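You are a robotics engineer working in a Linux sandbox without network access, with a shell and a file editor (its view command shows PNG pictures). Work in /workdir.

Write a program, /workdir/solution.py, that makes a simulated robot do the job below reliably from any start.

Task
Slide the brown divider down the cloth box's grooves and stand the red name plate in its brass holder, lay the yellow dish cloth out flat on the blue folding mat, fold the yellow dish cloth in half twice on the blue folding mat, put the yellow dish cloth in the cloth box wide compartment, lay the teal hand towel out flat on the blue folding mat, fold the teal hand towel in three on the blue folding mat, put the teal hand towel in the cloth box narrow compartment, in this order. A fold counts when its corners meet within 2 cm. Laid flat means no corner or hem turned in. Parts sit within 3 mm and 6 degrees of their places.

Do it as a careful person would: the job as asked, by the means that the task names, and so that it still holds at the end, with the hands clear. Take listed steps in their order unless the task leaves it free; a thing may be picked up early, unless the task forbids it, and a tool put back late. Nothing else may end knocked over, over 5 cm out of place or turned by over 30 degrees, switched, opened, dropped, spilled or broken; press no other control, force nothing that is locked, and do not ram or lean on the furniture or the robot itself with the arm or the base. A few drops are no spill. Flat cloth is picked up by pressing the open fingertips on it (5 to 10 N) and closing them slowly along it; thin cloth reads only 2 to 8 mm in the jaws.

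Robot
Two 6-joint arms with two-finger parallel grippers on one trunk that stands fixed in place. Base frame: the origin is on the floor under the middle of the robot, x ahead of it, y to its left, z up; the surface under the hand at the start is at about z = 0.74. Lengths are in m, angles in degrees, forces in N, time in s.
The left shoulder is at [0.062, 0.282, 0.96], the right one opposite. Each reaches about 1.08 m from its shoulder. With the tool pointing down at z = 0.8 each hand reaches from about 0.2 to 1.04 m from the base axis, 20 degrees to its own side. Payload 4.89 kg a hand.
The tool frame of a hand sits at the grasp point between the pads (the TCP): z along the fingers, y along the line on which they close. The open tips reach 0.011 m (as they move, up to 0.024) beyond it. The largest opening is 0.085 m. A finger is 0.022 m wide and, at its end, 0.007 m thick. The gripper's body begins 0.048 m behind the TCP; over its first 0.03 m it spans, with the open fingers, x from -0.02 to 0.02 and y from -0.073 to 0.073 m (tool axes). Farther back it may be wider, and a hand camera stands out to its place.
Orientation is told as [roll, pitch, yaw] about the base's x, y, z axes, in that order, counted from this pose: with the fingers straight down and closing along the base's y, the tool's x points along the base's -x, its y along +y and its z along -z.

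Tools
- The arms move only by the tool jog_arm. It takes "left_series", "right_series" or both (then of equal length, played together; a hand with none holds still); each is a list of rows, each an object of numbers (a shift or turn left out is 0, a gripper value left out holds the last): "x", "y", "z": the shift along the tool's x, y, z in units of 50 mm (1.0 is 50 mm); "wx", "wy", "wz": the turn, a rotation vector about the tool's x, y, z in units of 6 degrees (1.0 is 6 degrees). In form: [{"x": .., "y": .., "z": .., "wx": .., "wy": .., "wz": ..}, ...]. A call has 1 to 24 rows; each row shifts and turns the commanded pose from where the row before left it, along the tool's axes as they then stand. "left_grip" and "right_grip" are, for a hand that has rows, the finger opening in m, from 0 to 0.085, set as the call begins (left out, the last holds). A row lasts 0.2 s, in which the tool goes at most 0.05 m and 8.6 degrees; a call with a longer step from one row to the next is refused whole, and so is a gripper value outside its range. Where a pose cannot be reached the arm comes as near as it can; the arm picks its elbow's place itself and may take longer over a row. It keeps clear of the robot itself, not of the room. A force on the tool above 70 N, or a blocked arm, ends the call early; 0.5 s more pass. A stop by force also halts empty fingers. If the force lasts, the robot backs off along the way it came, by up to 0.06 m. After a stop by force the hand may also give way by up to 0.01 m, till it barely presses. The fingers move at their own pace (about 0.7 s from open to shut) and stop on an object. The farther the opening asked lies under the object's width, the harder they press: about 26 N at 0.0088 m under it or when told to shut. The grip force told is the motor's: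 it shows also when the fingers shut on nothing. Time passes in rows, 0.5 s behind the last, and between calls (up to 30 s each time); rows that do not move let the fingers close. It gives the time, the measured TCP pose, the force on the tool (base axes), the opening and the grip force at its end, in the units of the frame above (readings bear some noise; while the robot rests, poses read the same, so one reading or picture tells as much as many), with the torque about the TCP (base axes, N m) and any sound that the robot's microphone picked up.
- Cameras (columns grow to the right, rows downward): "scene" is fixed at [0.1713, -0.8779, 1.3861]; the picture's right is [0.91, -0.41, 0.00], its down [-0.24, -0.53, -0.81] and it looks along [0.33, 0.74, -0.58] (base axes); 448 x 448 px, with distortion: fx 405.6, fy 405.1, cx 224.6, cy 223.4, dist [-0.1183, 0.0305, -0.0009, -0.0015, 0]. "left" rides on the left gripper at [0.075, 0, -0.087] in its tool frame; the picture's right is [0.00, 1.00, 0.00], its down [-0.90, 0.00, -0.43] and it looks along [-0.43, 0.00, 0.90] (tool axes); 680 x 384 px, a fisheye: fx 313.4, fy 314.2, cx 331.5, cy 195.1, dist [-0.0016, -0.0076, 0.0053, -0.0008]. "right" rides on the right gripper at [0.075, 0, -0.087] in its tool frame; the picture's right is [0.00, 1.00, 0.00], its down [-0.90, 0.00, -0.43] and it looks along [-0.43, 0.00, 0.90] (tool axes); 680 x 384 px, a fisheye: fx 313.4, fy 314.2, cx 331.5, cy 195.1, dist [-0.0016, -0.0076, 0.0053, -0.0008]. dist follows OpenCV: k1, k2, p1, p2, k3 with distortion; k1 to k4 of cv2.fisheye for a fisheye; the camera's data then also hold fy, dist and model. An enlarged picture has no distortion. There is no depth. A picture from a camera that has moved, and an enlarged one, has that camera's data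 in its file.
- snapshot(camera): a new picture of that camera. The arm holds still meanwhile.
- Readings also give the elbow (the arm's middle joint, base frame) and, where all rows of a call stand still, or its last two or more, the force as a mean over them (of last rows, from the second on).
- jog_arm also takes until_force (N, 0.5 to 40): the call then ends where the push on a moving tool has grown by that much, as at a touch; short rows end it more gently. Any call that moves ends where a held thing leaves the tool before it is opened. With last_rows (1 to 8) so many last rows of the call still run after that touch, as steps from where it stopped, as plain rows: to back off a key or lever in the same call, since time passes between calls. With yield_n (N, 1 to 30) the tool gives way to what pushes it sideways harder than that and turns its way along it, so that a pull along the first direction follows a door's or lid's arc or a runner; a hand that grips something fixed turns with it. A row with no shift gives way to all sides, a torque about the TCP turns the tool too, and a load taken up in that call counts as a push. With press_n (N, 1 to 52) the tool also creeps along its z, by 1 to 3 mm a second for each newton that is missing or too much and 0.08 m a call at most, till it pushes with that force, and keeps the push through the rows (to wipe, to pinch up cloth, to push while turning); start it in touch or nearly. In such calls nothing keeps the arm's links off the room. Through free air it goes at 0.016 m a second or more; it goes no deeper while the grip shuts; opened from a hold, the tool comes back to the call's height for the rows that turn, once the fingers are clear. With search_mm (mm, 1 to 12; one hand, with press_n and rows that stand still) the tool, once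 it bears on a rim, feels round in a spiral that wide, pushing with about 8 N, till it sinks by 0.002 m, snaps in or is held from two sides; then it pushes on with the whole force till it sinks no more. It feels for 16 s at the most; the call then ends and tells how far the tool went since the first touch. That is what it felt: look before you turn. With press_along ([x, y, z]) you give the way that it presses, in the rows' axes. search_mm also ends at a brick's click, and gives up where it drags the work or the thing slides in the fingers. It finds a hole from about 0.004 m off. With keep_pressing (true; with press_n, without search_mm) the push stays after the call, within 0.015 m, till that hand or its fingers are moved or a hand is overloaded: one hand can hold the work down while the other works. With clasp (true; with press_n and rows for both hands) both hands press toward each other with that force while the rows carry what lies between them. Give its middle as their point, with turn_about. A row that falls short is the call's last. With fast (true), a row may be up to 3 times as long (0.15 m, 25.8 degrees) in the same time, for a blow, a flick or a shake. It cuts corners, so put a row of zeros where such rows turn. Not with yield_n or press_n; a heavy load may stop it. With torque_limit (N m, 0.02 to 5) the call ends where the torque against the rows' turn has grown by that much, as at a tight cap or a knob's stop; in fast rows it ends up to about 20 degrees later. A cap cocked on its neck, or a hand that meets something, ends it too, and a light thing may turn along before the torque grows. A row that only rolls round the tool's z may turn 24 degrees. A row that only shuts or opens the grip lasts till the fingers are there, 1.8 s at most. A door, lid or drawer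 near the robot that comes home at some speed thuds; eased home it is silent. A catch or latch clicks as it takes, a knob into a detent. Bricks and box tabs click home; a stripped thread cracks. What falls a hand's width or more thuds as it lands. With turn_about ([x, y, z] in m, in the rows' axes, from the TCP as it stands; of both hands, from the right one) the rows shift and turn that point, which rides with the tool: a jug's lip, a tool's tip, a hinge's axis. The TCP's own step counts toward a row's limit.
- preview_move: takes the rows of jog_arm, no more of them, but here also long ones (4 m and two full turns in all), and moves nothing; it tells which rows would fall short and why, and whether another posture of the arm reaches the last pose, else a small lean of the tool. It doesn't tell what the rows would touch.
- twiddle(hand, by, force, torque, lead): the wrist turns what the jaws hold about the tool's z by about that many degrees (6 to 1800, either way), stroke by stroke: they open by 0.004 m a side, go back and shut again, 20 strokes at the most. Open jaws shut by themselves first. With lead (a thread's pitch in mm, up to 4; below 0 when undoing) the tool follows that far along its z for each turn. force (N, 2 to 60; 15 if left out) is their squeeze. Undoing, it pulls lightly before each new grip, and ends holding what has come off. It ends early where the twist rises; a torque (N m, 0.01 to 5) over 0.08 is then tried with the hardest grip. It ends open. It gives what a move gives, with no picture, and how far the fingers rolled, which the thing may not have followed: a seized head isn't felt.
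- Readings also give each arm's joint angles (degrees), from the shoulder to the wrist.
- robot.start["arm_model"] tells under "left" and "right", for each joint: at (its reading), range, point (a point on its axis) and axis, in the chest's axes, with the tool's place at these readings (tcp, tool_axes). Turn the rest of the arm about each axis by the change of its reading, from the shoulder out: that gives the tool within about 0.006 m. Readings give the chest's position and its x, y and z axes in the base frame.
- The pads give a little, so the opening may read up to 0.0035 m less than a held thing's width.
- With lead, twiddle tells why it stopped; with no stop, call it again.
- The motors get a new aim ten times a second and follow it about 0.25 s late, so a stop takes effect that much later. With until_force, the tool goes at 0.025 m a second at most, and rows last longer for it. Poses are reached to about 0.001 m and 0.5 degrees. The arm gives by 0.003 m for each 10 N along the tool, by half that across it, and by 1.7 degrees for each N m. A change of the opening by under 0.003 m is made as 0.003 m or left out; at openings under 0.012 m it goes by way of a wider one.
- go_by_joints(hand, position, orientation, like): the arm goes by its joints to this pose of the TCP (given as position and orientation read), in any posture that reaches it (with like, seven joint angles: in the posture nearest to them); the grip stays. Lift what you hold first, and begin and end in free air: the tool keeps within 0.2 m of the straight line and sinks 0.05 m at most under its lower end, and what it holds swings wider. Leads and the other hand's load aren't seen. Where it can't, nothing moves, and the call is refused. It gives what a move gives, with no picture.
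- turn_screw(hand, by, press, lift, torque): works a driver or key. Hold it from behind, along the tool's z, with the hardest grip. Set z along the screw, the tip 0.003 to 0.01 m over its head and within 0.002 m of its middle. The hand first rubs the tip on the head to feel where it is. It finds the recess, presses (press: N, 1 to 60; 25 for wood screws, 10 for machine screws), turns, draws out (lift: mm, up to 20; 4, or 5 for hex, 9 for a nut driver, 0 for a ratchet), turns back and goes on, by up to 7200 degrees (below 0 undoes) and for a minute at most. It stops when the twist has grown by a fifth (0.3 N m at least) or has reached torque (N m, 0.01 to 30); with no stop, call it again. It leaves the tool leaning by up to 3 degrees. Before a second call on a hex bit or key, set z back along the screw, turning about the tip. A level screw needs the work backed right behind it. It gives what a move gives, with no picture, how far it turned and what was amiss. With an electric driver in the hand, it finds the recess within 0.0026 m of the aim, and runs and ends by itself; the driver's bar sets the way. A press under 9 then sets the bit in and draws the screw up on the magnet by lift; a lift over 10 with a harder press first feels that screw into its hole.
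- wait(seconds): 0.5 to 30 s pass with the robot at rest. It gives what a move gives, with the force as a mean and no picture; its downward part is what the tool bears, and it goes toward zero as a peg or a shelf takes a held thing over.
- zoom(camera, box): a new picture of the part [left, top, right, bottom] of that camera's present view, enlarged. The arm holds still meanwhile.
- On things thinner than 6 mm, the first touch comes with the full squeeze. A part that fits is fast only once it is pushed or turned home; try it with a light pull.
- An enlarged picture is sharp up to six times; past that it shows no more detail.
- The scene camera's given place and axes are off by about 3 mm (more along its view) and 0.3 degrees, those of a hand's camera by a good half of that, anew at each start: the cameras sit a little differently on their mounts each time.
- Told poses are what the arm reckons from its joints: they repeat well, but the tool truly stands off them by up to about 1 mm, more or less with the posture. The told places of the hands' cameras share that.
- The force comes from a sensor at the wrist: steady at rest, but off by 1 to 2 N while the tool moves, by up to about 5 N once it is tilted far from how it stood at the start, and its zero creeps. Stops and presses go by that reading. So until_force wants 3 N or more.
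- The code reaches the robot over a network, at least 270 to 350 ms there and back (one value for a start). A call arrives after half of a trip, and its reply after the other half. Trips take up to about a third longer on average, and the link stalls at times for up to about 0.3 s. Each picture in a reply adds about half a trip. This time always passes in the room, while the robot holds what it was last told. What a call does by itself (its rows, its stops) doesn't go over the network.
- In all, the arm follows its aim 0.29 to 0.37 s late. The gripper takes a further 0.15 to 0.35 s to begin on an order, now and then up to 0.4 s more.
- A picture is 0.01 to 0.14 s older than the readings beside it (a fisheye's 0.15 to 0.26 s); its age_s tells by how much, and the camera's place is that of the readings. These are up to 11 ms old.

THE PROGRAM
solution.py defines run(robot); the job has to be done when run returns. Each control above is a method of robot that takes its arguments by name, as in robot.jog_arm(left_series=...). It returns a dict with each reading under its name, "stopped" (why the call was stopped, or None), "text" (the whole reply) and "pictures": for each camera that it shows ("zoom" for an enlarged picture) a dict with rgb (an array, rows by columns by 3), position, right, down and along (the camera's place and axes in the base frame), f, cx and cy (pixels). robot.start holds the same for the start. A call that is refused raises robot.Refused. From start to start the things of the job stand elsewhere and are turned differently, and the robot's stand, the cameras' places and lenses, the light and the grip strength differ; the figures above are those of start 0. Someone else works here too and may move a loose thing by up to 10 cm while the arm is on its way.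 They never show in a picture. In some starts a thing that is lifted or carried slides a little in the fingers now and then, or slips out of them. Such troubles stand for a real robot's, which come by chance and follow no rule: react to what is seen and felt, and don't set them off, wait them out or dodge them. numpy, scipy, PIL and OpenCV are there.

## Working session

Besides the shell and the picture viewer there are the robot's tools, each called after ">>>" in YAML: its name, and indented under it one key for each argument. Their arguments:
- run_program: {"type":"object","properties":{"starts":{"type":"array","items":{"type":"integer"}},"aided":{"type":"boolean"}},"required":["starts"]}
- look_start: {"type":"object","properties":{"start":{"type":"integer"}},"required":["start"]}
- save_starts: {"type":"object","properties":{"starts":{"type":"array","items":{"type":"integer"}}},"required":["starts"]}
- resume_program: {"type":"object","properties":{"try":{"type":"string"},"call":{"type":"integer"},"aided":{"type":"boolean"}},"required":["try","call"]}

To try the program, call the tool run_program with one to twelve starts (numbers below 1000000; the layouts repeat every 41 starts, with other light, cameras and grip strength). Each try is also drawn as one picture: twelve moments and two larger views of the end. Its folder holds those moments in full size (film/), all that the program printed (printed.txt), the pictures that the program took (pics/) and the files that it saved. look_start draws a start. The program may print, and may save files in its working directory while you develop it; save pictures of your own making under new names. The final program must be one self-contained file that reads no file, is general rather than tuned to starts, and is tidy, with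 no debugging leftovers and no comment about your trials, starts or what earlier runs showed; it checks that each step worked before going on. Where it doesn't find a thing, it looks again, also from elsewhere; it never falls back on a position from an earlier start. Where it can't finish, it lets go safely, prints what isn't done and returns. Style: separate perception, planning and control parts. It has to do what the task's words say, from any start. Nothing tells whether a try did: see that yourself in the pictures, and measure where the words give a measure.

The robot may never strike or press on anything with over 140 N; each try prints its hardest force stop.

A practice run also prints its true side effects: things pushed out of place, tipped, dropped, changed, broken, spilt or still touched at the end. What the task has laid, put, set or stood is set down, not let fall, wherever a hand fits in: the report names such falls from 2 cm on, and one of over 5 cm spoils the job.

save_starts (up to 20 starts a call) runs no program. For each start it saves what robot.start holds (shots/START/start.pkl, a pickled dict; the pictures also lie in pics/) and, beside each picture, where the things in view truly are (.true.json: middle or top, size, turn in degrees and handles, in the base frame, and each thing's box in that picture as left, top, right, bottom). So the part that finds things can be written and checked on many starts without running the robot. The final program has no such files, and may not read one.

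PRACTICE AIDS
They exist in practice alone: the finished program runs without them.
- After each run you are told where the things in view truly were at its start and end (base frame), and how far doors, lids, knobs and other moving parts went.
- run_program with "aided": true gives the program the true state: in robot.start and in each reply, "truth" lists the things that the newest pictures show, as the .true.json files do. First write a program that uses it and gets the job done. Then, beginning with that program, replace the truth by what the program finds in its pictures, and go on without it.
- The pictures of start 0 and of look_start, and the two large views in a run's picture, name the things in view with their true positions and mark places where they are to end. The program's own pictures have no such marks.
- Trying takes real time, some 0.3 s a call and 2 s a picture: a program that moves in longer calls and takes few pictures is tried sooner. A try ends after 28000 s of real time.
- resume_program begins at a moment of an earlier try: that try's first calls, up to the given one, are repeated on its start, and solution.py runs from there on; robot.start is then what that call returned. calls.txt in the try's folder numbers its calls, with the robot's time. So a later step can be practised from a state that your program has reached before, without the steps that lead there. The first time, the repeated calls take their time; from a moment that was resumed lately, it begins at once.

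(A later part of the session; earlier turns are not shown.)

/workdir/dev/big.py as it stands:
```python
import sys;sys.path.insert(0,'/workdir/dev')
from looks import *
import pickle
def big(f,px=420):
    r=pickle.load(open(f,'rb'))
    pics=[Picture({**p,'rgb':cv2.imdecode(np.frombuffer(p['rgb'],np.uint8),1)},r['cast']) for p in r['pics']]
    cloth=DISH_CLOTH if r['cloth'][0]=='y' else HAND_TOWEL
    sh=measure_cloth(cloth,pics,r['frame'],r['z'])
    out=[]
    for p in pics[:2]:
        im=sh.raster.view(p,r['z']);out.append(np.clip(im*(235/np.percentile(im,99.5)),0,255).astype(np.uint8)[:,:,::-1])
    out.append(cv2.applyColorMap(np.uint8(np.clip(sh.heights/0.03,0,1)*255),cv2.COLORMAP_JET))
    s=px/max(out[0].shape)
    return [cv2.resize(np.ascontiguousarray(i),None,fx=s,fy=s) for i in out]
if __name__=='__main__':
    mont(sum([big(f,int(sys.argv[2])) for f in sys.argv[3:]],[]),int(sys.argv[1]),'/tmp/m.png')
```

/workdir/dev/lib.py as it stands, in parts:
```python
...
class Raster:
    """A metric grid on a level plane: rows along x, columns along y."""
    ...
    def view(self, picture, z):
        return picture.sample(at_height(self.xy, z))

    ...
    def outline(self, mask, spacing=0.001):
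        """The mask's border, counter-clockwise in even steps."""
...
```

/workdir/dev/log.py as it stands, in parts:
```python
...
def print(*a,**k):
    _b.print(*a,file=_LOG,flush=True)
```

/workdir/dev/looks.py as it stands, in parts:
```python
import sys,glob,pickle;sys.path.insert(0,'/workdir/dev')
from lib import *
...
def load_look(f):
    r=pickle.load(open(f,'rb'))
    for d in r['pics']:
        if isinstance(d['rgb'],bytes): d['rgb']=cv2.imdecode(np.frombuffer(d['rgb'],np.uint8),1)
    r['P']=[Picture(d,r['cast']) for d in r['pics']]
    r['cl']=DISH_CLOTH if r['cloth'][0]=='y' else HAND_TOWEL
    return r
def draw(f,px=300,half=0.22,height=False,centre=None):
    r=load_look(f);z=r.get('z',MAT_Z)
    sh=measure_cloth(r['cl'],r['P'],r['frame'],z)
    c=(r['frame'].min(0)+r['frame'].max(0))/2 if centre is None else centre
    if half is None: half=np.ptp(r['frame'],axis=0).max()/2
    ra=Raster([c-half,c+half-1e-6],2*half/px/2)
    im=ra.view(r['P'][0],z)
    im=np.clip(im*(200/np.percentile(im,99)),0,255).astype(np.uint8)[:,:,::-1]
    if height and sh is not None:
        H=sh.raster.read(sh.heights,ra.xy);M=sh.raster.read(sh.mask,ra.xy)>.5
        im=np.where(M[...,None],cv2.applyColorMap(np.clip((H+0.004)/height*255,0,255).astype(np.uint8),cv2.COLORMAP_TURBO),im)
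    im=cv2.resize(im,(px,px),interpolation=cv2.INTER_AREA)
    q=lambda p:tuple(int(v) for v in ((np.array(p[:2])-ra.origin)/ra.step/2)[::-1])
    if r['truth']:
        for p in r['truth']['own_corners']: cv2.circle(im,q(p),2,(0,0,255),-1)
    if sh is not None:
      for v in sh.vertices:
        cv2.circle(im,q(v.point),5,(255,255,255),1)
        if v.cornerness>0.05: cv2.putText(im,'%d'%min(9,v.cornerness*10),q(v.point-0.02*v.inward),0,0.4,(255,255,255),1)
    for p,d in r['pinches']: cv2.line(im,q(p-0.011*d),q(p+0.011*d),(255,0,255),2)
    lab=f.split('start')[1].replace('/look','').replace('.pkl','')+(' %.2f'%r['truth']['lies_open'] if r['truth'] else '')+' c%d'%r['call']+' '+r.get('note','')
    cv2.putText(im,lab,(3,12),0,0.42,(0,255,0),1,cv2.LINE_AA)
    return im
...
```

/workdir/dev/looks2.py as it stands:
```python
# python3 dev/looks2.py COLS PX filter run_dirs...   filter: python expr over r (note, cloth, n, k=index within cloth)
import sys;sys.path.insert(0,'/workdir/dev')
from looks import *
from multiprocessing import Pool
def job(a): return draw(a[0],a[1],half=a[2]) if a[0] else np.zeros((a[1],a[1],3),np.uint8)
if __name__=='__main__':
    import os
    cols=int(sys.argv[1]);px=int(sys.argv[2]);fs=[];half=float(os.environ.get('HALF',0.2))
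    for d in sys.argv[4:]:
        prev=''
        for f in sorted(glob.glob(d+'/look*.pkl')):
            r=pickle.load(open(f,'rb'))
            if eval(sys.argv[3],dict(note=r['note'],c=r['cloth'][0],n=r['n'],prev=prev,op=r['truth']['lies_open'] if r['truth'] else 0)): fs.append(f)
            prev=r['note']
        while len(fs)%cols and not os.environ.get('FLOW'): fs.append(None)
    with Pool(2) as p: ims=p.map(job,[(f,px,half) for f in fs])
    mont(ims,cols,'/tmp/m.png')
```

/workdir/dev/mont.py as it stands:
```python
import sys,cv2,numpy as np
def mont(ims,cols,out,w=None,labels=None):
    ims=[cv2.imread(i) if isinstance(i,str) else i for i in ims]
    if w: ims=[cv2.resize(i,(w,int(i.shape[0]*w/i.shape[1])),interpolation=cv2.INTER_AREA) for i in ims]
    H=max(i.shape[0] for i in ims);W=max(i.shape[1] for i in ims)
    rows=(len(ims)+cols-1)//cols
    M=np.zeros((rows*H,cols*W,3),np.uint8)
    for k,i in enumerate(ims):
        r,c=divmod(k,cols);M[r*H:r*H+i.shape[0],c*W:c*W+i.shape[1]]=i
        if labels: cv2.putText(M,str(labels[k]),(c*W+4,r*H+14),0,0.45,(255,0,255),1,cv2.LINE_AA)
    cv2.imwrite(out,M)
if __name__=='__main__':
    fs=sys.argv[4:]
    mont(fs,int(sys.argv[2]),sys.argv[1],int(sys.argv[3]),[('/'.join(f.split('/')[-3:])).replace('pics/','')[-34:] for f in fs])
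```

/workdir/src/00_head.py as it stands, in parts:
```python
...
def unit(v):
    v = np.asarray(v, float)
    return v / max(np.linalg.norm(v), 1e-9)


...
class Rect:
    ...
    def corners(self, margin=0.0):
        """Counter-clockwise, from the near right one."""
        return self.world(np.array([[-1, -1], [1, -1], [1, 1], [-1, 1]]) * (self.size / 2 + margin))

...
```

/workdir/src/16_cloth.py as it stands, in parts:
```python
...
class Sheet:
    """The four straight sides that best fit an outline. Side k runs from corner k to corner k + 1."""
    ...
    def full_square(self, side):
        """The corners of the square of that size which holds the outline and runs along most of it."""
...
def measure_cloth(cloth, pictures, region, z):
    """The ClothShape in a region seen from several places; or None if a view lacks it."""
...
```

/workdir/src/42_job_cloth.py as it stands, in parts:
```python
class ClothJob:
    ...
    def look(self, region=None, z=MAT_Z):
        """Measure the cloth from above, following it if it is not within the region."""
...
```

View /tmp/m.png

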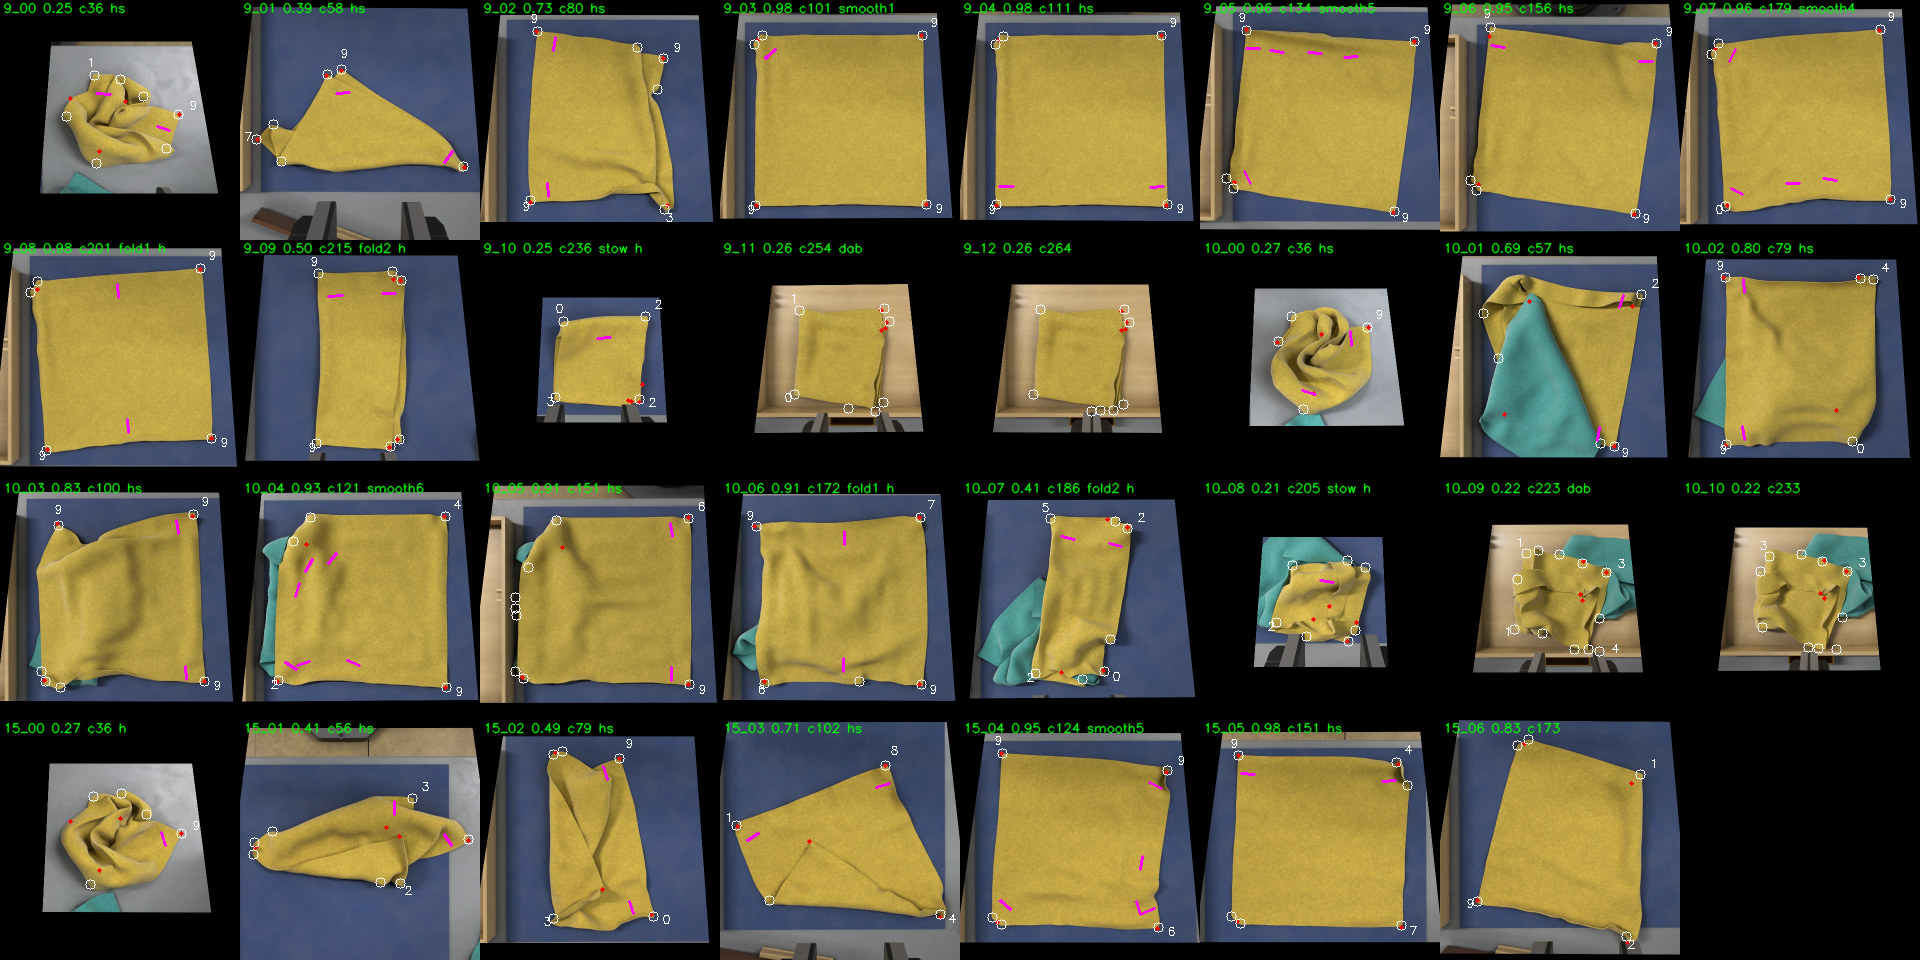

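```bash
cd /workdir && FLOW=1 HALF=0.18 python3 dev/looks2.py 9 215 "'dab' not in note" runs/031_start{1,3,5,8,12,16}; cp /tmp/m.png /tmp/m2.png
```

```text
(no output)
```

View /tmp/m2.png

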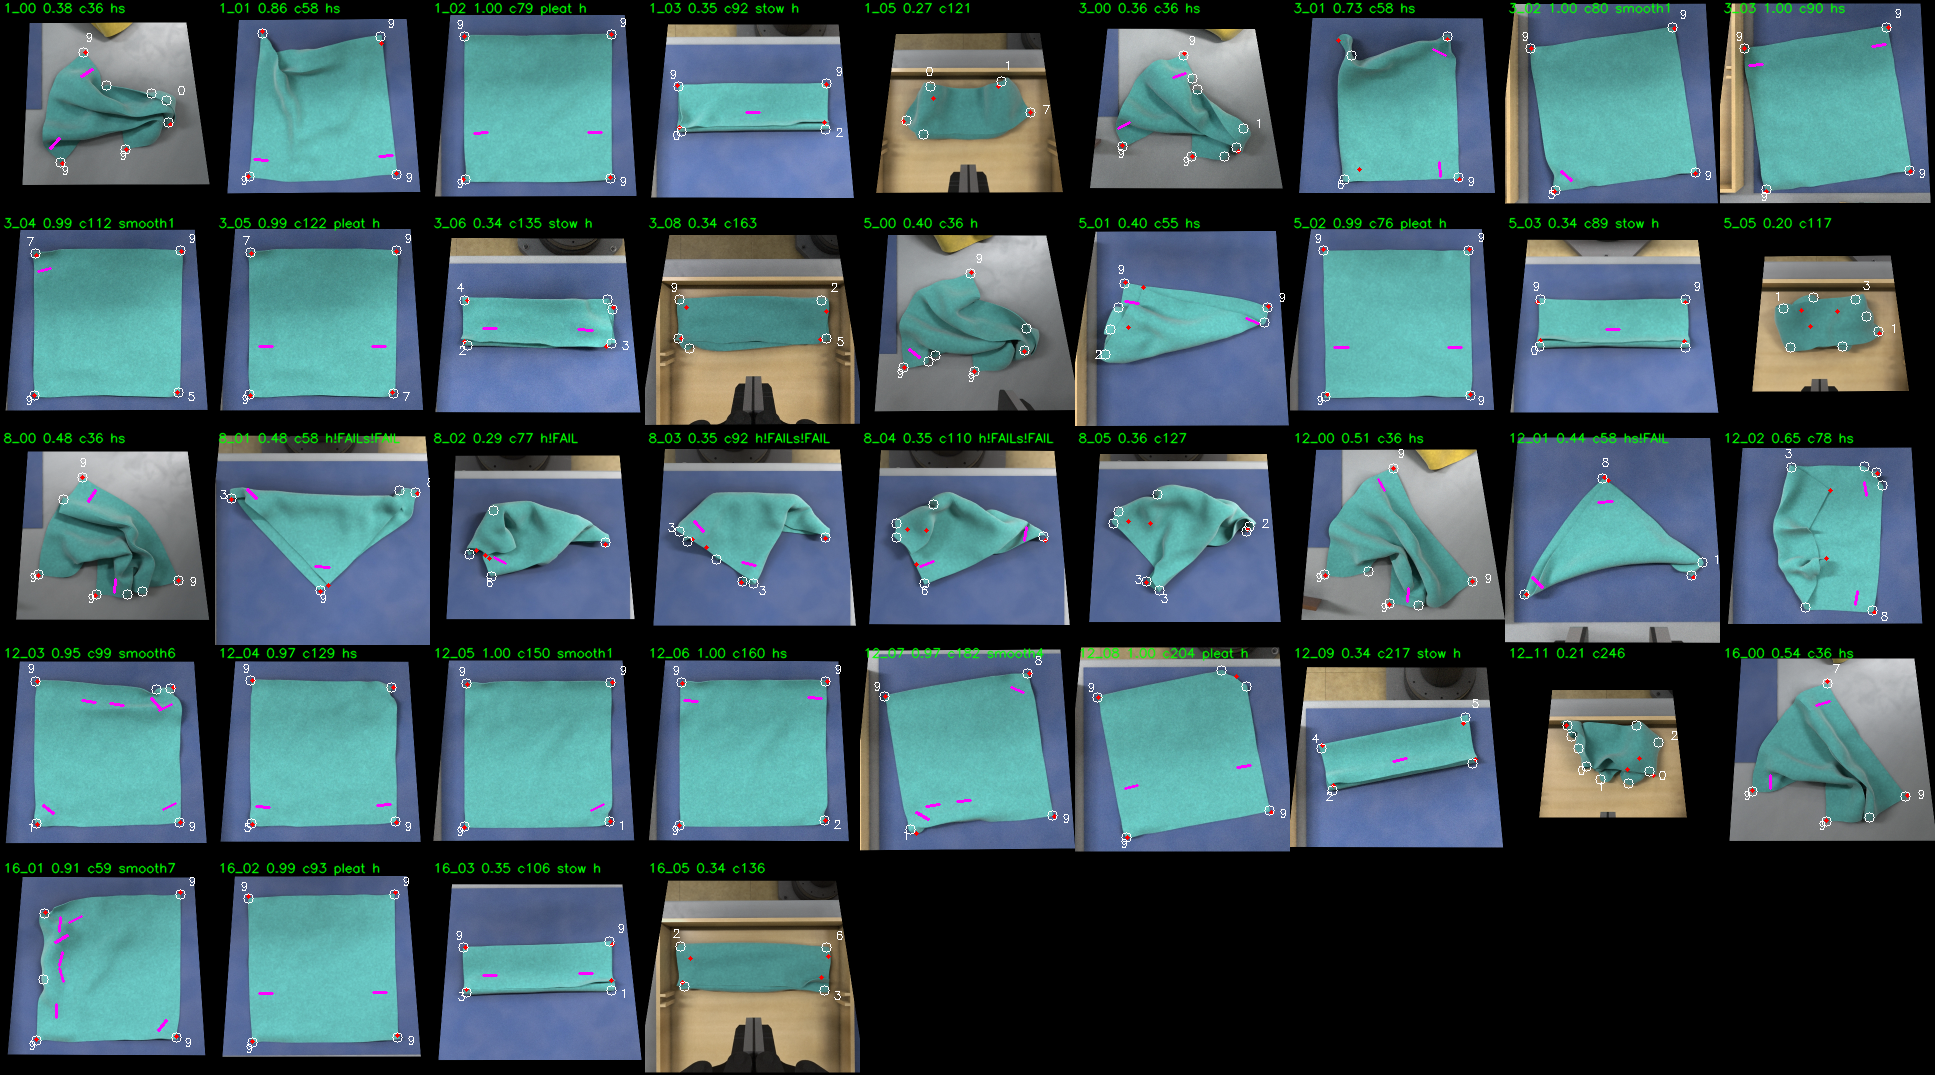

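```bash
cd /workdir && cat dev/jl.py; python3 dev/jl.py runs/031_start8/log.txt 58 108 | cut -c1-260
```

```text
import sys,re,numpy as np
# compact view of a log: python3 dev/jl.py log.txt first last
a,b=int(sys.argv[2]),int(sys.argv[3]);n=0
for l in open(sys.argv[1]):
    m=re.match(r'\s+#(\d+) jog (\d+) rows real \S+ clock (\S+) (\{.*?\}) (.*)',l)
    if m:
        n=int(m[1])
        if a<=n<=b:
            o=eval(m[4]);hs=re.findall(r"\('[lr]'.*?\], [-0-9.e]+, [-0-9.e]+, [-0-9.e]+\)",m[5]);s=''
            for h in hs:
                h=eval(h);s+=' | %s %s y%d F%s o%.1f g%d'%(h[0],' '.join('%.0f'%(v*1000) for v in h[1][:2])+' %.1f'%(h[1][2]*1000),h[2],','.join('%.0f'%v for v in h[4]),h[5]*1000,h[6])
            print('#%d r%s t%s'%(n,m[2],m[3]),' '.join('%s=%s'%(k.replace('_grip','')[:5],round(v,4) if isinstance(v,float) else v) for k,v in o.items()),s,m[5][m[5].rfind(hs[-1])+len(hs[-1]):][:300].strip())
    elif a<=n<=b: print(l.rstrip()[:220])
#59 r16 t111.8 left=0.048 right=0.043  | l 521 12 749.6 y-95 F-0,-0,0 o48.3 g0 | r 412 -118 748.3 y41 F0,0,0 o43.7 g0 
#60 r5 t113.8 press=5.0  | l 521 12 743.3 y-95 F-1,1,1 o48.3 g0 | r 411 -118 741.0 y41 F-1,-0,2 o43.7 g0 
#61 r3 t115.4 press=5.0  | l 521 12 741.2 y-95 F-0,1,2 o48.3 g0 | r 411 -118 740.8 y41 F-1,-0,5 o44.1 g1 
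#62 r3 t117.0 press=5.0  | l 521 12 740.9 y-95 F-1,1,5 o48.3 g0 | r 411 -118 740.8 y41 F-1,-0,5 o44.1 g1 
#63 r2 t118.4 left=0.0393 right=0.0355 press=5.0  | l 523 12 742.4 y-95 F-1,-2,6 o39.3 g1 | r 408 -114 741.8 y42 F1,-0,5 o36.3 g0 
#64 r1 t120.4 left=0.0305 right=0.028 press=5.0  | l 523 13 743.6 y-95 F1,-2,8 o30.0 g1 | r 405 -112 741.9 y42 F-1,-1,6 o31.3 g0 
#65 r2 t122.4 left=0.0217 right=0.0205 press=5.0  | l 522 13 743.9 y-95 F1,-0,6 o20.4 g1 | r 402 -109 743.0 y42 F1,-1,6 o16.8 g0 
#66 r2 t124.5 left=0.013 right=0.013 press=5.0  | l 522 13 744.1 y-95 F-0,1,5 o11.1 g2 | r 400 -106 743.2 y42 F2,-3,6 o11.5 g1 
#67 r2 t130.7 left=0.0 right=0.0 press=5.0  | l 521 13 743.8 y-95 F-1,0,5 o2.7 g4 | r 399 -106 743.5 y42 F-1,-0,4 o4.4 g23 
#68 r12 t133.2   | l 513 43 961.7 y-93 F-2,1,1 o0.8 g0 | r 423 -98 954.9 y58 F-2,10,-10 o4.4 g23 stopped in row 8 (left hand): the held thing left the tool; the commanded pose is now the measured one
#69 r15 t137.2   | l 317 315 999.1 y0 F0,0,0 o0.8 g0 | r 459 -49 764.9 y57 F-1,0,-0 o4.0 g24 
#70 r1 t139.0 right=0.035  | r 459 -49 764.4 y58 F-0,-0,-0 o35.3 g0 
ACT handle 0 []
ACT spread 2 False
#71 r12 t142.4   | l 568 15 1156.1 y0 F-1,1,1 o0.8 g0 | r 315 -284 999.9 y0 F-1,0,-0 o35.3 g0 
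#74 r3 t145.1   | l 543 125 1160.0 y0 F-0,0,-1 o0.8 g0 
#76 r3 t147.2   | l 485 27 1170.4 y0 F0,1,1 o0.8 g0 
LOOK 2 t call 77 area 0.261 len [134. 212.  61. 144.] cd [11. 38. -5. 15.] sd [29. 19. 11. 11.] ([[0.473, -0.037, 0.744], [0.454, 0.164, 0.763], [0.479, -0.03, 0.743], [0.465, -0.052, 0.743]], 0.29, 0.791)
#78 r12 t151.7 right=0.043  | l 316 315 999.9 y0 F0,-0,0 o0.8 g0 | r 497 -21 748.9 y61 F-0,0,0 o43.3 g0 
#79 r5 t153.7 press=5.0  | r 497 -21 743.6 y61 F-1,-0,5 o43.7 g0 
#80 r2 t155.1 right=0.0355 press=5.0  | r 493 -19 744.5 y61 F1,1,5 o35.7 g0 
#81 r2 t156.5 right=0.028 press=5.0  | r 488 -17 744.7 y61 F2,1,6 o28.3 g0 
#82 r1 t158.3 right=0.0205 press=5.0  | r 486 -16 745.6 y61 F1,-0,6 o18.5 g0 
#83 r2 t160.4 right=0.013 press=5.0  | r 481 -13 746.0 y61 F1,0,5 o9.7 g0 
#84 r2 t166.6 right=0.0 press=5.0  | r 481 -13 746.0 y61 F0,1,5 o2.3 g8 
#85 r24 t168.9   | r 482 -52 950.9 y47 F-1,0,-0 o0.0 g0 stopped in row 8 (right hand): the held thing left the tool; the commanded pose is now the measured one
ACT handle 1 []
#86 r10 t172.1   | l 568 16 1157.0 y0 F-1,1,0 o0.8 g0 | r 316 -284 999.4 y0 F0,-0,-1 o0.0 g0 
#89 r3 t174.7   | l 543 124 1161.1 y0 F-0,2,-0 o0.8 g0 
#91 r3 t176.8   | l 484 27 1170.2 y0 F-0,1,0 o0.8 g0 
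LOOK 3 t call 92 area 0.322 len [152.  82. 185. 277.] cd [  3.   3.   7. 104.] sd [ 5.  6. 86. 82.] ([[0.473, -0.036, 0.743], [0.458, 0.163, 0.761], [0.531, 0.023, 0.744], [0.459, -0.06, 0.753]], 0.35, 0.781)
#93 r18 t182.5 right=0.043 left=0.043  | l 516 28 748.5 y-105 F-0,0,-0 o43.3 g0 | r 450 -61 748.6 y41 F0,-0,-0 o43.3 g0 
#94 r5 t184.4 press=5.0  | l 516 28 741.5 y-105 F-0,1,5 o43.7 g1 | r 449 -60 743.9 y41 F-0,0,2 o43.7 g0 
#95 r3 t186.0 press=5.0  | l 516 28 741.5 y-105 F-0,1,5 o43.7 g0 | r 450 -60 743.1 y41 F-0,0,4 o43.7 g0 
#96 r2 t187.4 right=0.0355 left=0.0355 press=5.0  | l 513 31 742.3 y-105 F-0,-3,5 o35.7 g0 | r 446 -58 743.4 y41 F1,0,4 o35.9 g0 
#97 r2 t189.5 right=0.028 left=0.028 press=5.0  | l 509 34 743.3 y-105 F2,-2,8 o26.5 g1 | r 443 -55 744.0 y41 F1,0,7 o26.5 g0 
#98 r2 t191.5 right=0.0205 left=0.0205 press=5.0  | l 505 35 743.7 y-105 F3,-0,6 o16.8 g0 | r 441 -51 744.5 y42 F0,-1,8 o16.8 g0 
#99 r2 t192.9 right=0.013 left=0.013 press=5.0  | l 501 36 744.0 y-105 F4,1,6 o11.5 g1 | r 438 -49 744.9 y42 F2,-3,5 o10.7 g0 
#100 r2 t199.1 right=0.0 left=0.0 press=5.0  | l 499 36 744.4 y-105 F1,1,5 o3.2 g5 | r 436 -48 745.3 y42 F-1,0,6 o2.7 g2 
#101 r11 t201.6   | l 496 47 981.5 y-98 F0,0,-0 o0.0 g18 | r 454 -46 973.2 y62 F-1,6,-9 o2.1 g23 stopped in row 8 (left hand): the held thing left the tool; the commanded pose is now the measured one
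#102 r16 t205.8   | l 316 316 999.3 y0 F0,1,1 o0.0 g19 | r 459 -47 766.3 y62 F-0,0,0 o2.1 g24 
#103 r1 t207.6 right=0.035  | r 459 -47 766.2 y62 F-0,0,-0 o34.9 g0 
ACT handle 0 []
ACT spread 2 False
#104 r12 t211.0   | l 568 15 1157.8 y0 F-1,1,-0 o0.0 g19 | r 317 -284 1000.2 y0 F-0,0,0 o34.9 g0 
#107 r3 t213.8   | l 543 125 1160.1 y0 F0,0,0 o0.0 g19 
```

```bash
cd /workdir && python3 dev/jl.py runs/031_start2/log.txt 102 118 | cut -c1-230; echo;  python3 dev/jl.py runs/031_start7/log.txt 97 113 | cut -c1-230;  echo; for s in 0 7 2 9 1 3 5 12 16; do echo == $s; grep -B1 -E "NOTE (fold|stow|pleat|dab)" runs/031_start$s/log.txt | grep LOOK | sed 's/.*(\[\[/[[/'; done
```

```text
#103 r16 t214.4 left=0.05 right=0.05  | l 541 -41 750.3 y-91 F-0,0,0 o50.8 g0 | r 540 -133 750.1 y88 F0,0,-0 o50.0 g0 
#104 r5 t216.4 press=5.0  | l 541 -42 741.7 y-91 F-0,-0,2 o50.8 g0 | r 540 -132 740.8 y88 F0,0,1 o50.0 g0 
#105 r3 t218.1 press=5.0  | l 541 -42 741.3 y-91 F-1,0,4 o50.8 g0 | r 540 -132 740.4 y88 F-0,0,6 o50.4 g0 
#106 r2 t220.1 left=0.0408 right=0.0408 press=5.0  | l 547 -42 742.5 y-90 F-1,-2,6 o41.2 g0 | r 544 -132 741.7 y89 F-6,2,9 o41.6 g3 
#107 r2 t221.5 left=0.0315 right=0.0315 press=5.0  | l 552 -42 743.6 y-91 F-2,-2,7 o31.7 g0 | r 550 -134 743.0 y88 F-4,2,7 o32.4 g2 
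#108 r2 t223.5 left=0.0222 right=0.0222 press=5.0  | l 557 -41 744.4 y-90 F-4,-2,8 o22.0 g1 | r 557 -133 743.8 y89 F-3,1,6 o20.0 g1 
#109 r2 t225.5 left=0.013 right=0.013 press=5.0  | l 562 -41 745.2 y-90 F-4,-2,6 o12.4 g0 | r 562 -133 743.9 y89 F-3,1,4 o10.4 g0 
#110 r2 t231.7 left=0.0 right=0.0 press=5.0  | l 563 -41 745.8 y-90 F-3,-2,5 o4.3 g5 | r 562 -132 744.8 y89 F-1,4,6 o4.9 g33 
#111 r18 t236.3   | l 776 -40 757.3 y-91 F0,-3,1 o4.0 g3 | r 777 -132 757.8 y89 F0,3,-0 o4.9 g33 
ACT handle 2 ['left', 'right']
#112 r1 t238.0 left=0.026 right=0.0269  | l 777 -38 757.0 y-91 F0,-0,0 o25.9 g0 | r 776 -133 756.9 y89 F0,0,0 o26.8 g0 
#113 r9 t240.8   | l 822 -39 751.9 y-91 F-0,-0,-0 o25.9 g0 | r 821 -133 751.4 y89 F0,0,0 o26.8 g0 
#114 r5 t242.7 press=3.0  | l 822 -40 746.6 y-91 F-0,0,2 o25.9 g0 | r 822 -133 746.7 y89 F0,0,3 o26.8 g1 
#115 r3 t244.3 press=3.0  | l 822 -40 746.4 y-91 F-0,0,2 o25.9 g0 | r 822 -133 746.6 y89 F0,0,3 o26.8 g0 
#116 r16 t248.6   | l 466 222 996.6 y0 F0,0,-0 o25.9 g0 | r 720 -95 1066.3 y0 F-0,0,-0 o26.8 g0 
#118 r5 t251.1   | l 468 223 999.9 y0 F0,0,-0 o25.9 g0 | r 823 -92 890.9 y0 F0,0,0 o26.8 g0 

#98 r16 t192.1 left=0.05 right=0.05  | l 391 -42 749.9 y-88 F0,-0,1 o50.4 g0 | r 394 -133 750.3 y91 F1,-1,1 o50.4 g0 
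#99 r5 t194.0 press=5.0  | l 391 -42 744.3 y-88 F-0,0,1 o50.4 g0 | r 395 -133 745.4 y91 F1,-1,1 o50.4 g0 
#100 r3 t195.5 press=5.0  | l 391 -43 741.4 y-88 F-0,-0,2 o50.4 g0 | r 394 -133 742.6 y91 F2,-0,2 o50.4 g0 
#101 r3 t197.1 press=5.0  | l 391 -43 741.1 y-88 F-1,1,5 o50.9 g0 | r 394 -132 740.7 y91 F-0,-1,1 o50.4 g0 
#102 r3 t198.7 press=5.0  | l 391 -43 741.0 y-88 F-1,1,6 o50.9 g0 | r 394 -132 740.5 y91 F1,-1,6 o50.4 g0 
#103 r2 t200.7 left=0.0408 right=0.0408 press=5.0  | l 397 -43 742.7 y-88 F-0,-0,7 o41.3 g0 | r 398 -134 741.9 y91 F-4,1,10 o40.8 g2 
#104 r2 t202.3 left=0.0315 right=0.0315 press=5.0  | l 402 -42 743.9 y-88 F-1,-2,8 o31.2 g0 | r 405 -135 743.2 y91 F-3,0,9 o31.7 g2 
#105 r2 t204.2 left=0.0222 right=0.0222 press=5.0  | l 407 -42 744.1 y-88 F-1,-2,7 o21.6 g0 | r 410 -135 743.9 y91 F-1,0,6 o21.6 g0 
#106 r2 t206.2 left=0.013 right=0.013 press=5.0  | l 410 -41 745.0 y-88 F-4,-1,6 o12.5 g3 | r 414 -134 743.9 y91 F-1,-1,6 o12.5 g3 
#107 r2 t209.0 left=0.0 right=0.0 press=5.0  | l 413 -41 751.4 y-88 F3,-2,7 o3.2 g41 | r 415 -134 744.0 y91 F-0,-1,5 o8.8 g38 
#108 r18 t213.6   | l 627 -39 756.4 y-88 F0,-0,7 o3.2 g41 | r 628 -133 757.7 y91 F1,0,1 o8.3 g36 
ACT handle 2 ['left', 'right']
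#109 r1 t216.3 left=0.0252 right=0.0303  | l 627 -38 757.2 y-88 F-0,0,0 o24.8 g0 | r 628 -133 757.9 y91 F1,-0,1 o30.4 g0 
#110 r9 t219.1   | l 671 -37 747.7 y-88 F-1,0,1 o24.8 g0 | r 673 -133 751.8 y91 F1,-1,0 o30.4 g0 
#111 r5 t221.1 press=3.0  | l 671 -37 747.0 y-88 F-1,-0,3 o25.3 g0 | r 673 -132 747.3 y91 F1,-1,1 o30.4 g0 
#112 r3 t222.7 press=3.0  | l 671 -37 746.8 y-88 F-0,-0,4 o25.3 g0 | r 673 -132 746.2 y91 F1,-1,2 o30.4 g0 
#113 r16 t226.9   | l 315 219 998.2 y0 F0,1,1 o24.8 g0 | r 569 -100 1066.8 y0 F1,-0,1 o30.4 g0 

== 0
[[0.398, -0.195, 0.743], [0.684, -0.169, 0.743], [0.655, 0.115, 0.745], [0.374, 0.085, 0.743]], 0.99, 0.752)
[[0.383, 0.031, 0.743], [0.665, 0.035, 0.743], [0.651, 0.037, 0.746], [0.371, 0.019, 0.75]], 0.52, 0.757)
[[0.671, 0.042, 0.751], [0.665, 0.035, 0.743], [0.65, 0.037, 0.744], [0.685, 0.006, 0.756]], 0.28, 0.765)
[[0.524, -0.33, 0.759], [0.524, -0.318, 0.747], [0.521, -0.346, 0.749], [0.558, -0.321, 0.762]], 0.26, 0.781)
== 7
[[0.386, -0.241, 0.753], [0.669, -0.238, 0.743], [0.669, 0.048, 0.743], [0.387, 0.043, 0.753]], 1.0, 0.754)
[[0.37, -0.018, 0.743], [0.657, -0.017, 0.743], [0.658, -0.016, 0.745], [0.378, -0.019, 0.758]], 0.51, 0.758)
[[0.661, -0.013, 0.763], [0.657, -0.017, 0.743], [0.655, -0.017, 0.745], [0.681, -0.017, 0.743]], 0.28, 0.763)
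[[0.513, -0.401, 0.767], [0.521, -0.389, 0.747], [0.519, -0.394, 0.748], [0.519, -0.379, 0.747]], 0.26, 0.769)
== 2
[[0.797, -0.237, 0.753], [0.515, -0.222, 0.743], [0.532, 0.061, 0.743], [0.809, 0.04, 0.759]], 0.98, 0.759)
[[0.811, -0.016, 0.743], [0.527, -0.016, 0.743], [0.528, -0.017, 0.745], [0.8, -0.024, 0.766]], 0.5, 0.766)
[[0.812, -0.017, 0.743], [0.733, -0.069, 0.757], [0.832, -0.025, 0.762], [0.812, -0.018, 0.745]], 0.24, 0.783)
[[0.667, -0.391, 0.747], [0.71, -0.473, 0.768], [0.683, -0.329, 0.747], [0.673, -0.395, 0.763]], 0.28, 0.781)
== 9
[[0.703, 0.124, 0.743], [0.716, 0.111, 0.762], [0.439, 0.129, 0.761], [0.436, 0.117, 0.749]], 0.5, 0.763)
[[0.693, 0.132, 0.743], [0.72, 0.109, 0.745], [0.722, 0.128, 0.749], [0.721, 0.115, 0.75]], 0.25, 0.779)
[[0.567, -0.231, 0.747], [0.596, -0.224, 0.751], [0.586, -0.223, 0.751], [0.6, -0.231, 0.754]], 0.26, 0.768)
== 1
[[0.399, -0.028, 0.751], [0.402, -0.274, 0.754], [0.642, -0.276, 0.746], [0.638, -0.03, 0.756]], 1.0, 0.756)
[[0.413, -0.029, 0.743], [0.415, -0.278, 0.743], [0.485, -0.274, 0.761], [0.477, -0.031, 0.764]], 0.35, 0.764)
[[0.392, -0.431, 0.749], [0.418, -0.537, 0.747], [0.449, -0.585, 0.75], [0.442, -0.374, 0.749]], 0.26, 0.786)
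== 3
[[0.494, -0.023, 0.743], [0.73, -0.03, 0.758], [0.736, -0.269, 0.753], [0.497, -0.267, 0.759]], 0.99, 0.759)
[[0.518, -0.019, 0.743], [0.584, -0.031, 0.769], [0.574, -0.268, 0.764], [0.506, -0.263, 0.747]], 0.34, 0.769)
[[0.523, -0.362, 0.747], [0.561, -0.37, 0.775], [0.558, -0.603, 0.777], [0.514, -0.595, 0.747]], 0.34, 0.777)
== 5
[[0.541, -0.123, 0.743], [0.54, 0.122, 0.744], [0.783, 0.123, 0.753], [0.784, -0.117, 0.754]], 0.99, 0.755)
[[0.558, -0.124, 0.743], [0.558, 0.124, 0.743], [0.624, 0.122, 0.759], [0.622, -0.119, 0.764]], 0.34, 0.764)
[[0.565, -0.361, 0.747], [0.565, -0.301, 0.747], [0.603, -0.231, 0.751], [0.59, -0.347, 0.751]], 0.2, 0.792)
== 12
[[0.46, -0.288, 0.743], [0.423, -0.051, 0.752], [0.483, -0.031, 0.761], [0.526, -0.27, 0.764]], 0.34, 0.764)
[[0.487, -0.434, 0.747], [0.504, -0.456, 0.748], [0.511, -0.415, 0.749], [0.428, -0.555, 0.774]], 0.19, 0.803)
== 16
[[0.475, 0.099, 0.743], [0.481, -0.147, 0.743], [0.724, -0.141, 0.744], [0.714, 0.103, 0.756]], 0.99, 0.756)
[[0.493, 0.1, 0.743], [0.498, -0.147, 0.743], [0.568, -0.145, 0.761], [0.552, 0.098, 0.763]], 0.35, 0.763)
[[0.481, -0.258, 0.752], [0.484, -0.489, 0.747], [0.524, -0.502, 0.764], [0.501, -0.266, 0.788]], 0.33, 0.788)
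```

```bash
cd /workdir && cat > dev/shuts.py <<'E'
import sys,re,glob
def parse(f):
    out=[]
    for l in open(f):
        m=re.match(r'\s+#(\d+) jog (\d+) rows real \S+ clock (\S+) (\{.*?\}) (.*)',l)
        if m:
            hs=re.findall(r"\('[lr]'.*?\], [-0-9.e]+, [-0-9.e]+, [-0-9.e]+\)",m[5])
            out.append(dict(n=int(m[1]),t=float(m[3]),o=eval(m[4]),h={h[0]:h for h in map(eval,hs)},rest=m[5][m[5].rfind(hs[-1])+len(hs[-1]):]))
    return out
if __name__=='__main__':
  for d in sys.argv[1:]:
    L=parse(d+'/log.txt');s=d.split('start')[1]+': '
    for a,b,c in zip(L,L[1:],L[2:]):
        if any(k.endswith('grip') and v==0 for k,v in b['o'].items()) and all(h[1][2]<0.76 for h in b['h'].values()) and 'press_n' in a['o']:
            s+='#%d %.1fs '%(b['n'],b['t']-a['t'])+','.join('%.0f>%.1fg%d'%(a['h'][k][5]*1e3,h[5]*1e3,h[6]) for k,h in b['h'].items() if k in a['h'])+(' LOST' if 'left the tool' in c['rest'] else '')+' | '
    print(s)
E
python3 dev/shuts.py runs/031_*
```

```text
0: #44 6.3s 13>4.4g4,13>5.6g4 | #66 6.2s 13>6.7g20,13>3.0g9 | #109 6.2s 13>3.7g3,13>1.5g25 | #146 6.2s 49>3.0g5,49>1.9g25 | #164 2.4s 13>3.0g25,13>8.9g26 | #185 6.1s 13>4.4g6 | 
1: #44 6.1s 12>4.5g5,13>2.9g15 | #65 6.1s 11>2.9g7,12>2.9g6 | #82 6.2s 48>2.4g10,48>1.9g35 | #100 2.1s 13>7.2g21 | 
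10: #43 6.2s 11>2.0g34,12>4.1g3 | #65 1.8s 12>10.9g26,13>2.0g34 | #86 6.1s 11>3.7g6,11>3.1g6 | #107 6.2s 10>3.1g6,11>2.7g7 | #158 6.2s 11>3.1g9,12>2.7g5 | #176 6.2s 49>4.8g9,48>9.2g33 | #194 6.2s 13>2.4g8,12>4.1g34 | #213 1.8s 13>7.5g29 | 
12: #44 6.4s 10>3.2g5,9>2.1g11 | #65 6.2s 12>2.7g5,11>4.0g10 | #85 6.2s 12>4.4g4,12>3.2g5 | #136 6.2s 12>2.7g6,11>2.7g6 | #168 6.2s 12>2.1g27,11>2.7g7 | #207 6.2s 49>3.6g5,48>6.3g5 | #225 6.2s 11>3.6g8 | 
15: #44 2.2s 12>2.6g23 | #65 2.5s 12>2.6g24,12>5.8g17 | #87 6.1s 12>2.9g23,13>2.9g6 | #110 6.1s 13>3.8g3,12>4.8g23 | #159 6.1s 13>4.8g4,13>5.1g3 | 
16: #45 6.3s 10>2.9g9,11>3.6g11 | #96 6.3s 49>5.3g5,49>5.3g4 | #114 6.3s 13>3.6g33,12>4.3g10 | 
2: #44 6.1s 9>2.3g33,11>4.0g11 | #65 6.2s 11>2.9g7,12>3.6g5 | #92 6.2s 48>3.2g5,49>3.6g6 | #110 6.2s 12>4.3g5,10>4.9g33 | #132 2.4s 14>5.2g33 | 
3: #44 6.2s 12>2.8g11,10>3.1g17 | #66 6.2s 9>2.8g17,10>2.8g16 | #98 6.2s 10>2.8g15,9>2.5g18 | #125 6.2s 48>2.5g19,49>2.5g11 | #143 6.2s 10>3.6g17,10>3.6g17 | 
5: #43 6.2s 12>1.9g11 | #62 6.3s 12>3.6g6,11>2.9g6 | #79 6.2s 48>2.4g12,48>5.3g3 | #97 2.5s 9>3.1g30 | 
7: #46 6.2s 12>2.9g4,12>3.2g41 | #68 6.1s 12>2.9g6,12>2.4g14 | #87 6.1s 48>2.9g5,49>2.4g13 | #107 2.8s 12>3.2g41,12>8.8g38 | #129 6.2s 13>6.4g17 | 
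8: #44 6.2s 12>4.0g3,11>3.2g23 | #67 6.2s 11>2.7g4,12>4.4g23 LOST | #84 6.2s 10>2.3g8 LOST | #100 6.2s 12>3.2g5,11>2.7g2 LOST | #119 3.8s 12>3.6g23,13>9.7g20 LOST | 
9: #44 6.1s 12>2.8g8,13>5.9g9 | #66 6.1s 12>2.8g40,12>2.4g6 | #87 6.0s 13>2.4g17,13>2.4g40 | #119 2.3s 12>1.8g40,12>2.4g40 | #165 6.1s 12>2.8g4,13>2.8g41 | #205 6.1s 48>2.4g10,49>3.2g4 | #224 6.1s 12>3.8g9,13>6.3g10 | #244 2.3s 12>4.9g40 | 
```

```bash
cd /workdir && python3 dev/jl.py runs/031_start8/log.txt 44 53 | cut -c1-260; python3 dev/jl.py runs/031_start8/log.txt 119 121 | cut -c1-260; grep LOOK runs/031_start8/log.txt | sed 's/.*(\[\[/[[/'; python3 dev/big.py 6 320 runs/031_start8/look_0{1,2,3,4}.pkl
```

```text
#44 r2 t75.6 left=0.0 right=0.0 press=5.0  | l 791 328 742.0 y-3 F-0,0,5 o4.0 g3 | r 642 289 742.3 y-34 F-0,-0,5 o3.2 g23 
#45 r22 t81.0   | l 485 76 1005.4 y89 F0,0,-1 o2.3 g23 | r 486 -79 1005.5 y90 F-1,0,-0 o2.3 g23 
ACT handle 0 ['left', 'right']
#46 r20 t85.2 until=3.0  | l 484 146 1005.0 y89 F1,-1,1 o2.3 g23 | r 486 -149 1006.2 y90 F-1,1,0 o2.3 g23 TOUCH row 17 (left hand): t
#47 r6 t87.4   | l 689 154 986.4 y89 F-0,-1,0 o2.3 g23 | r 688 -137 987.2 y90 F0,1,-0 o2.3 g24 
#48 r12 t90.8   | l 428 156 749.9 y89 F3,-2,3 o3.6 g23 | r 428 -138 747.4 y90 F0,2,0 o2.3 g23 
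#49 r1 t92.4 left=0.0256 right=0.0243  | l 427 156 748.3 y89 F0,-0,0 o25.2 g0 | r 428 -138 747.5 y90 F0,-0,-0 o24.4 g0 
#50 r9 t95.2   | l 382 156 744.7 y89 F1,0,0 o25.2 g0 | r 383 -138 744.6 y90 F-0,-0,0 o24.4 g0 
#51 r5 t97.2 press=3.0  | l 382 156 743.9 y89 F-1,0,4 o25.2 g0 | r 384 -138 743.2 y90 F-0,-1,3 o24.4 g0 
ACT spread 2 True
#52 r16 t101.5   | l 570 15 1156.4 y0 F-1,0,0 o25.2 g0 | r 317 -283 999.8 y0 F-1,0,-0 o24.4 g0 
#119 r2 t238.1 right=0.0 left=0.0 press=5.0  | l 440 140 744.8 y-7 F-3,1,4 o3.6 g23 | r 492 -24 745.3 y111 F3,2,5 o9.7 g20 
#120 r15 t239.9   | l 450 132 896.5 y-20 F-0,0,0 o0.0 g19 | r 490 -36 895.2 y109 F-0,-0,-1 o0.0 g8 stopped in row 5 (left hand): the held thing left the tool; the commanded pose is now the measured one
ACT handle 0 []
ACT spread 2 False
#121 r15 t243.9   | l 568 16 1157.7 y0 F-1,2,0 o0.0 g19 | r 316 -284 1000.5 y0 F-1,-0,-0 o0.0 g19 
[[0.783, 0.433, 0.741], [0.807, 0.295, 0.741], [0.774, 0.198, 0.741], [0.61, 0.273, 0.741]], 0.48, 0.779)
[[0.563, 0.009, 0.745], [0.398, 0.171, 0.75], [0.553, 0.022, 0.745], [0.409, -0.139, 0.749]], 0.48, 0.772)
[[0.473, -0.037, 0.744], [0.454, 0.164, 0.763], [0.479, -0.03, 0.743], [0.465, -0.052, 0.743]], 0.29, 0.791)
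[[0.473, -0.036, 0.743], [0.458, 0.163, 0.761], [0.531, 0.023, 0.744], [0.459, -0.06, 0.753]], 0.35, 0.781)
[[0.436, -0.026, 0.743], [0.452, 0.173, 0.755], [0.492, -0.043, 0.745], [0.435, -0.057, 0.751]], 0.35, 0.796)
[[0.435, -0.021, 0.743], [0.445, 0.141, 0.782], [0.534, -0.029, 0.748], [0.432, -0.058, 0.752]], 0.36, 0.79)
```

View /tmp/m.png

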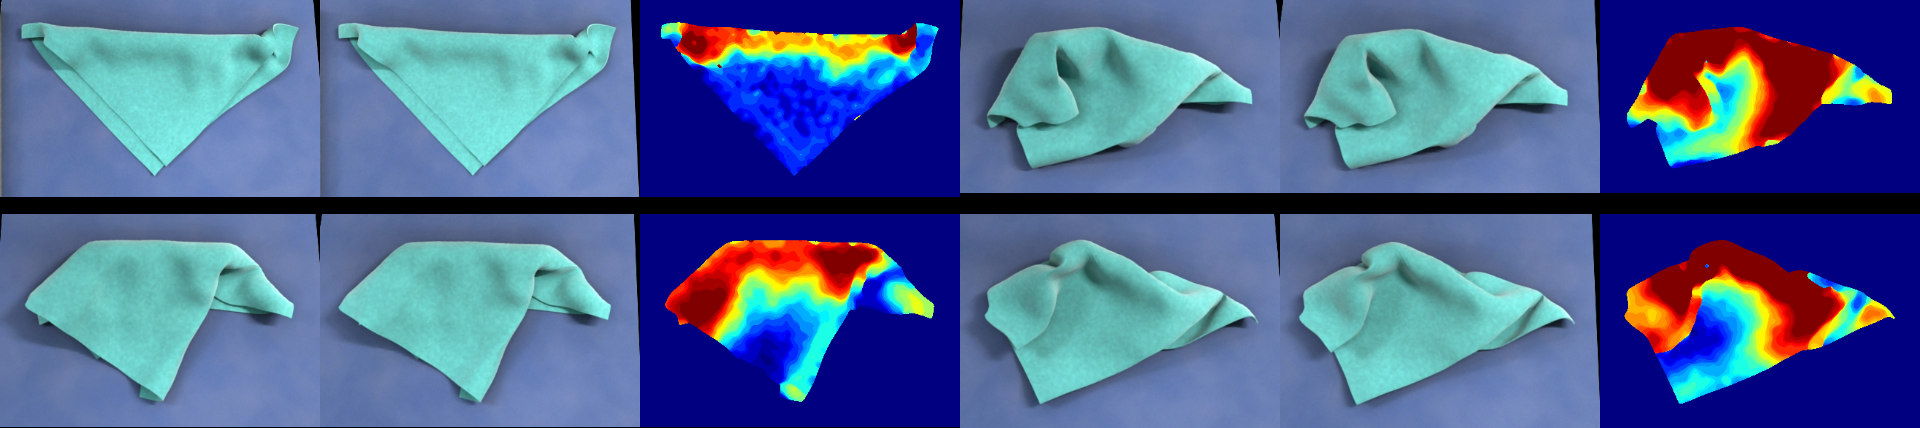

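```bash
cd /workdir && cat > dev/corners.py <<'E'
# python3 dev/corners.py COLS PX look.pkl...  : close-ups of the four corners
import sys;sys.path.insert(0,'/workdir/dev')
from looks import *
from multiprocessing import Pool
def one(a):
    f,px=a
    r=load_look(f);sh=measure_cloth(r['cl'],r['P'],r['frame'],r['z']);sq=Sheet(sh.outline).full_square(r['cl'].side);out=[]
    for k,c in enumerate(np.array(r['truth']['own_corners'])):
        q=sq[np.linalg.norm(sq-c[:2],axis=1).argmin()];m=q+0.015*unit(sq.mean(0)-q)
        ra=Raster([m-0.03,m+0.03-1e-6],0.06/px);im=ra.view(r['P'][0],r['z']);im=np.clip(im*(220/np.percentile(im,99)),0,255).astype(np.uint8)[:,:,::-1].copy()
        Q=lambda p:tuple(int(v) for v in ((np.array(p[:2])-ra.origin)/ra.step)[::-1])
        for p in sh.outline[::2]: cv2.circle(im,Q(p),0,(255,255,255),-1)
        cv2.circle(im,Q(c),2,(0,0,255),-1);cv2.circle(im,Q(q),2,(0,255,0),-1)
        cv2.putText(im,'%s k%d z%.0f d%.0f'%(f.split('start')[1].replace('/look','').replace('.pkl',''),k,(c[2]-.743)*1e3,1e3*np.linalg.norm(sh.outline-q,axis=1).min()),(2,11),0,0.4,(0,255,0),1,cv2.LINE_AA)
        out.append(im)
    return out
if __name__=='__main__':
    with Pool(2) as p: mont(sum(p.map(one,[(f,int(sys.argv[2])) for f in sys.argv[3:]]),[]),int(sys.argv[1]),'/tmp/m.png')
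E
python3 dev/corners.py 12 150 runs/031_start9/look_0{3,4,5,6,7,8}.pkl runs/031_start15/look_0{4,5}.pkl runs/031_start12/look_0{4,5,6,8}.pkl runs/031_start3/look_0{2,3,5}.pkl
```

```text
(no output)
```

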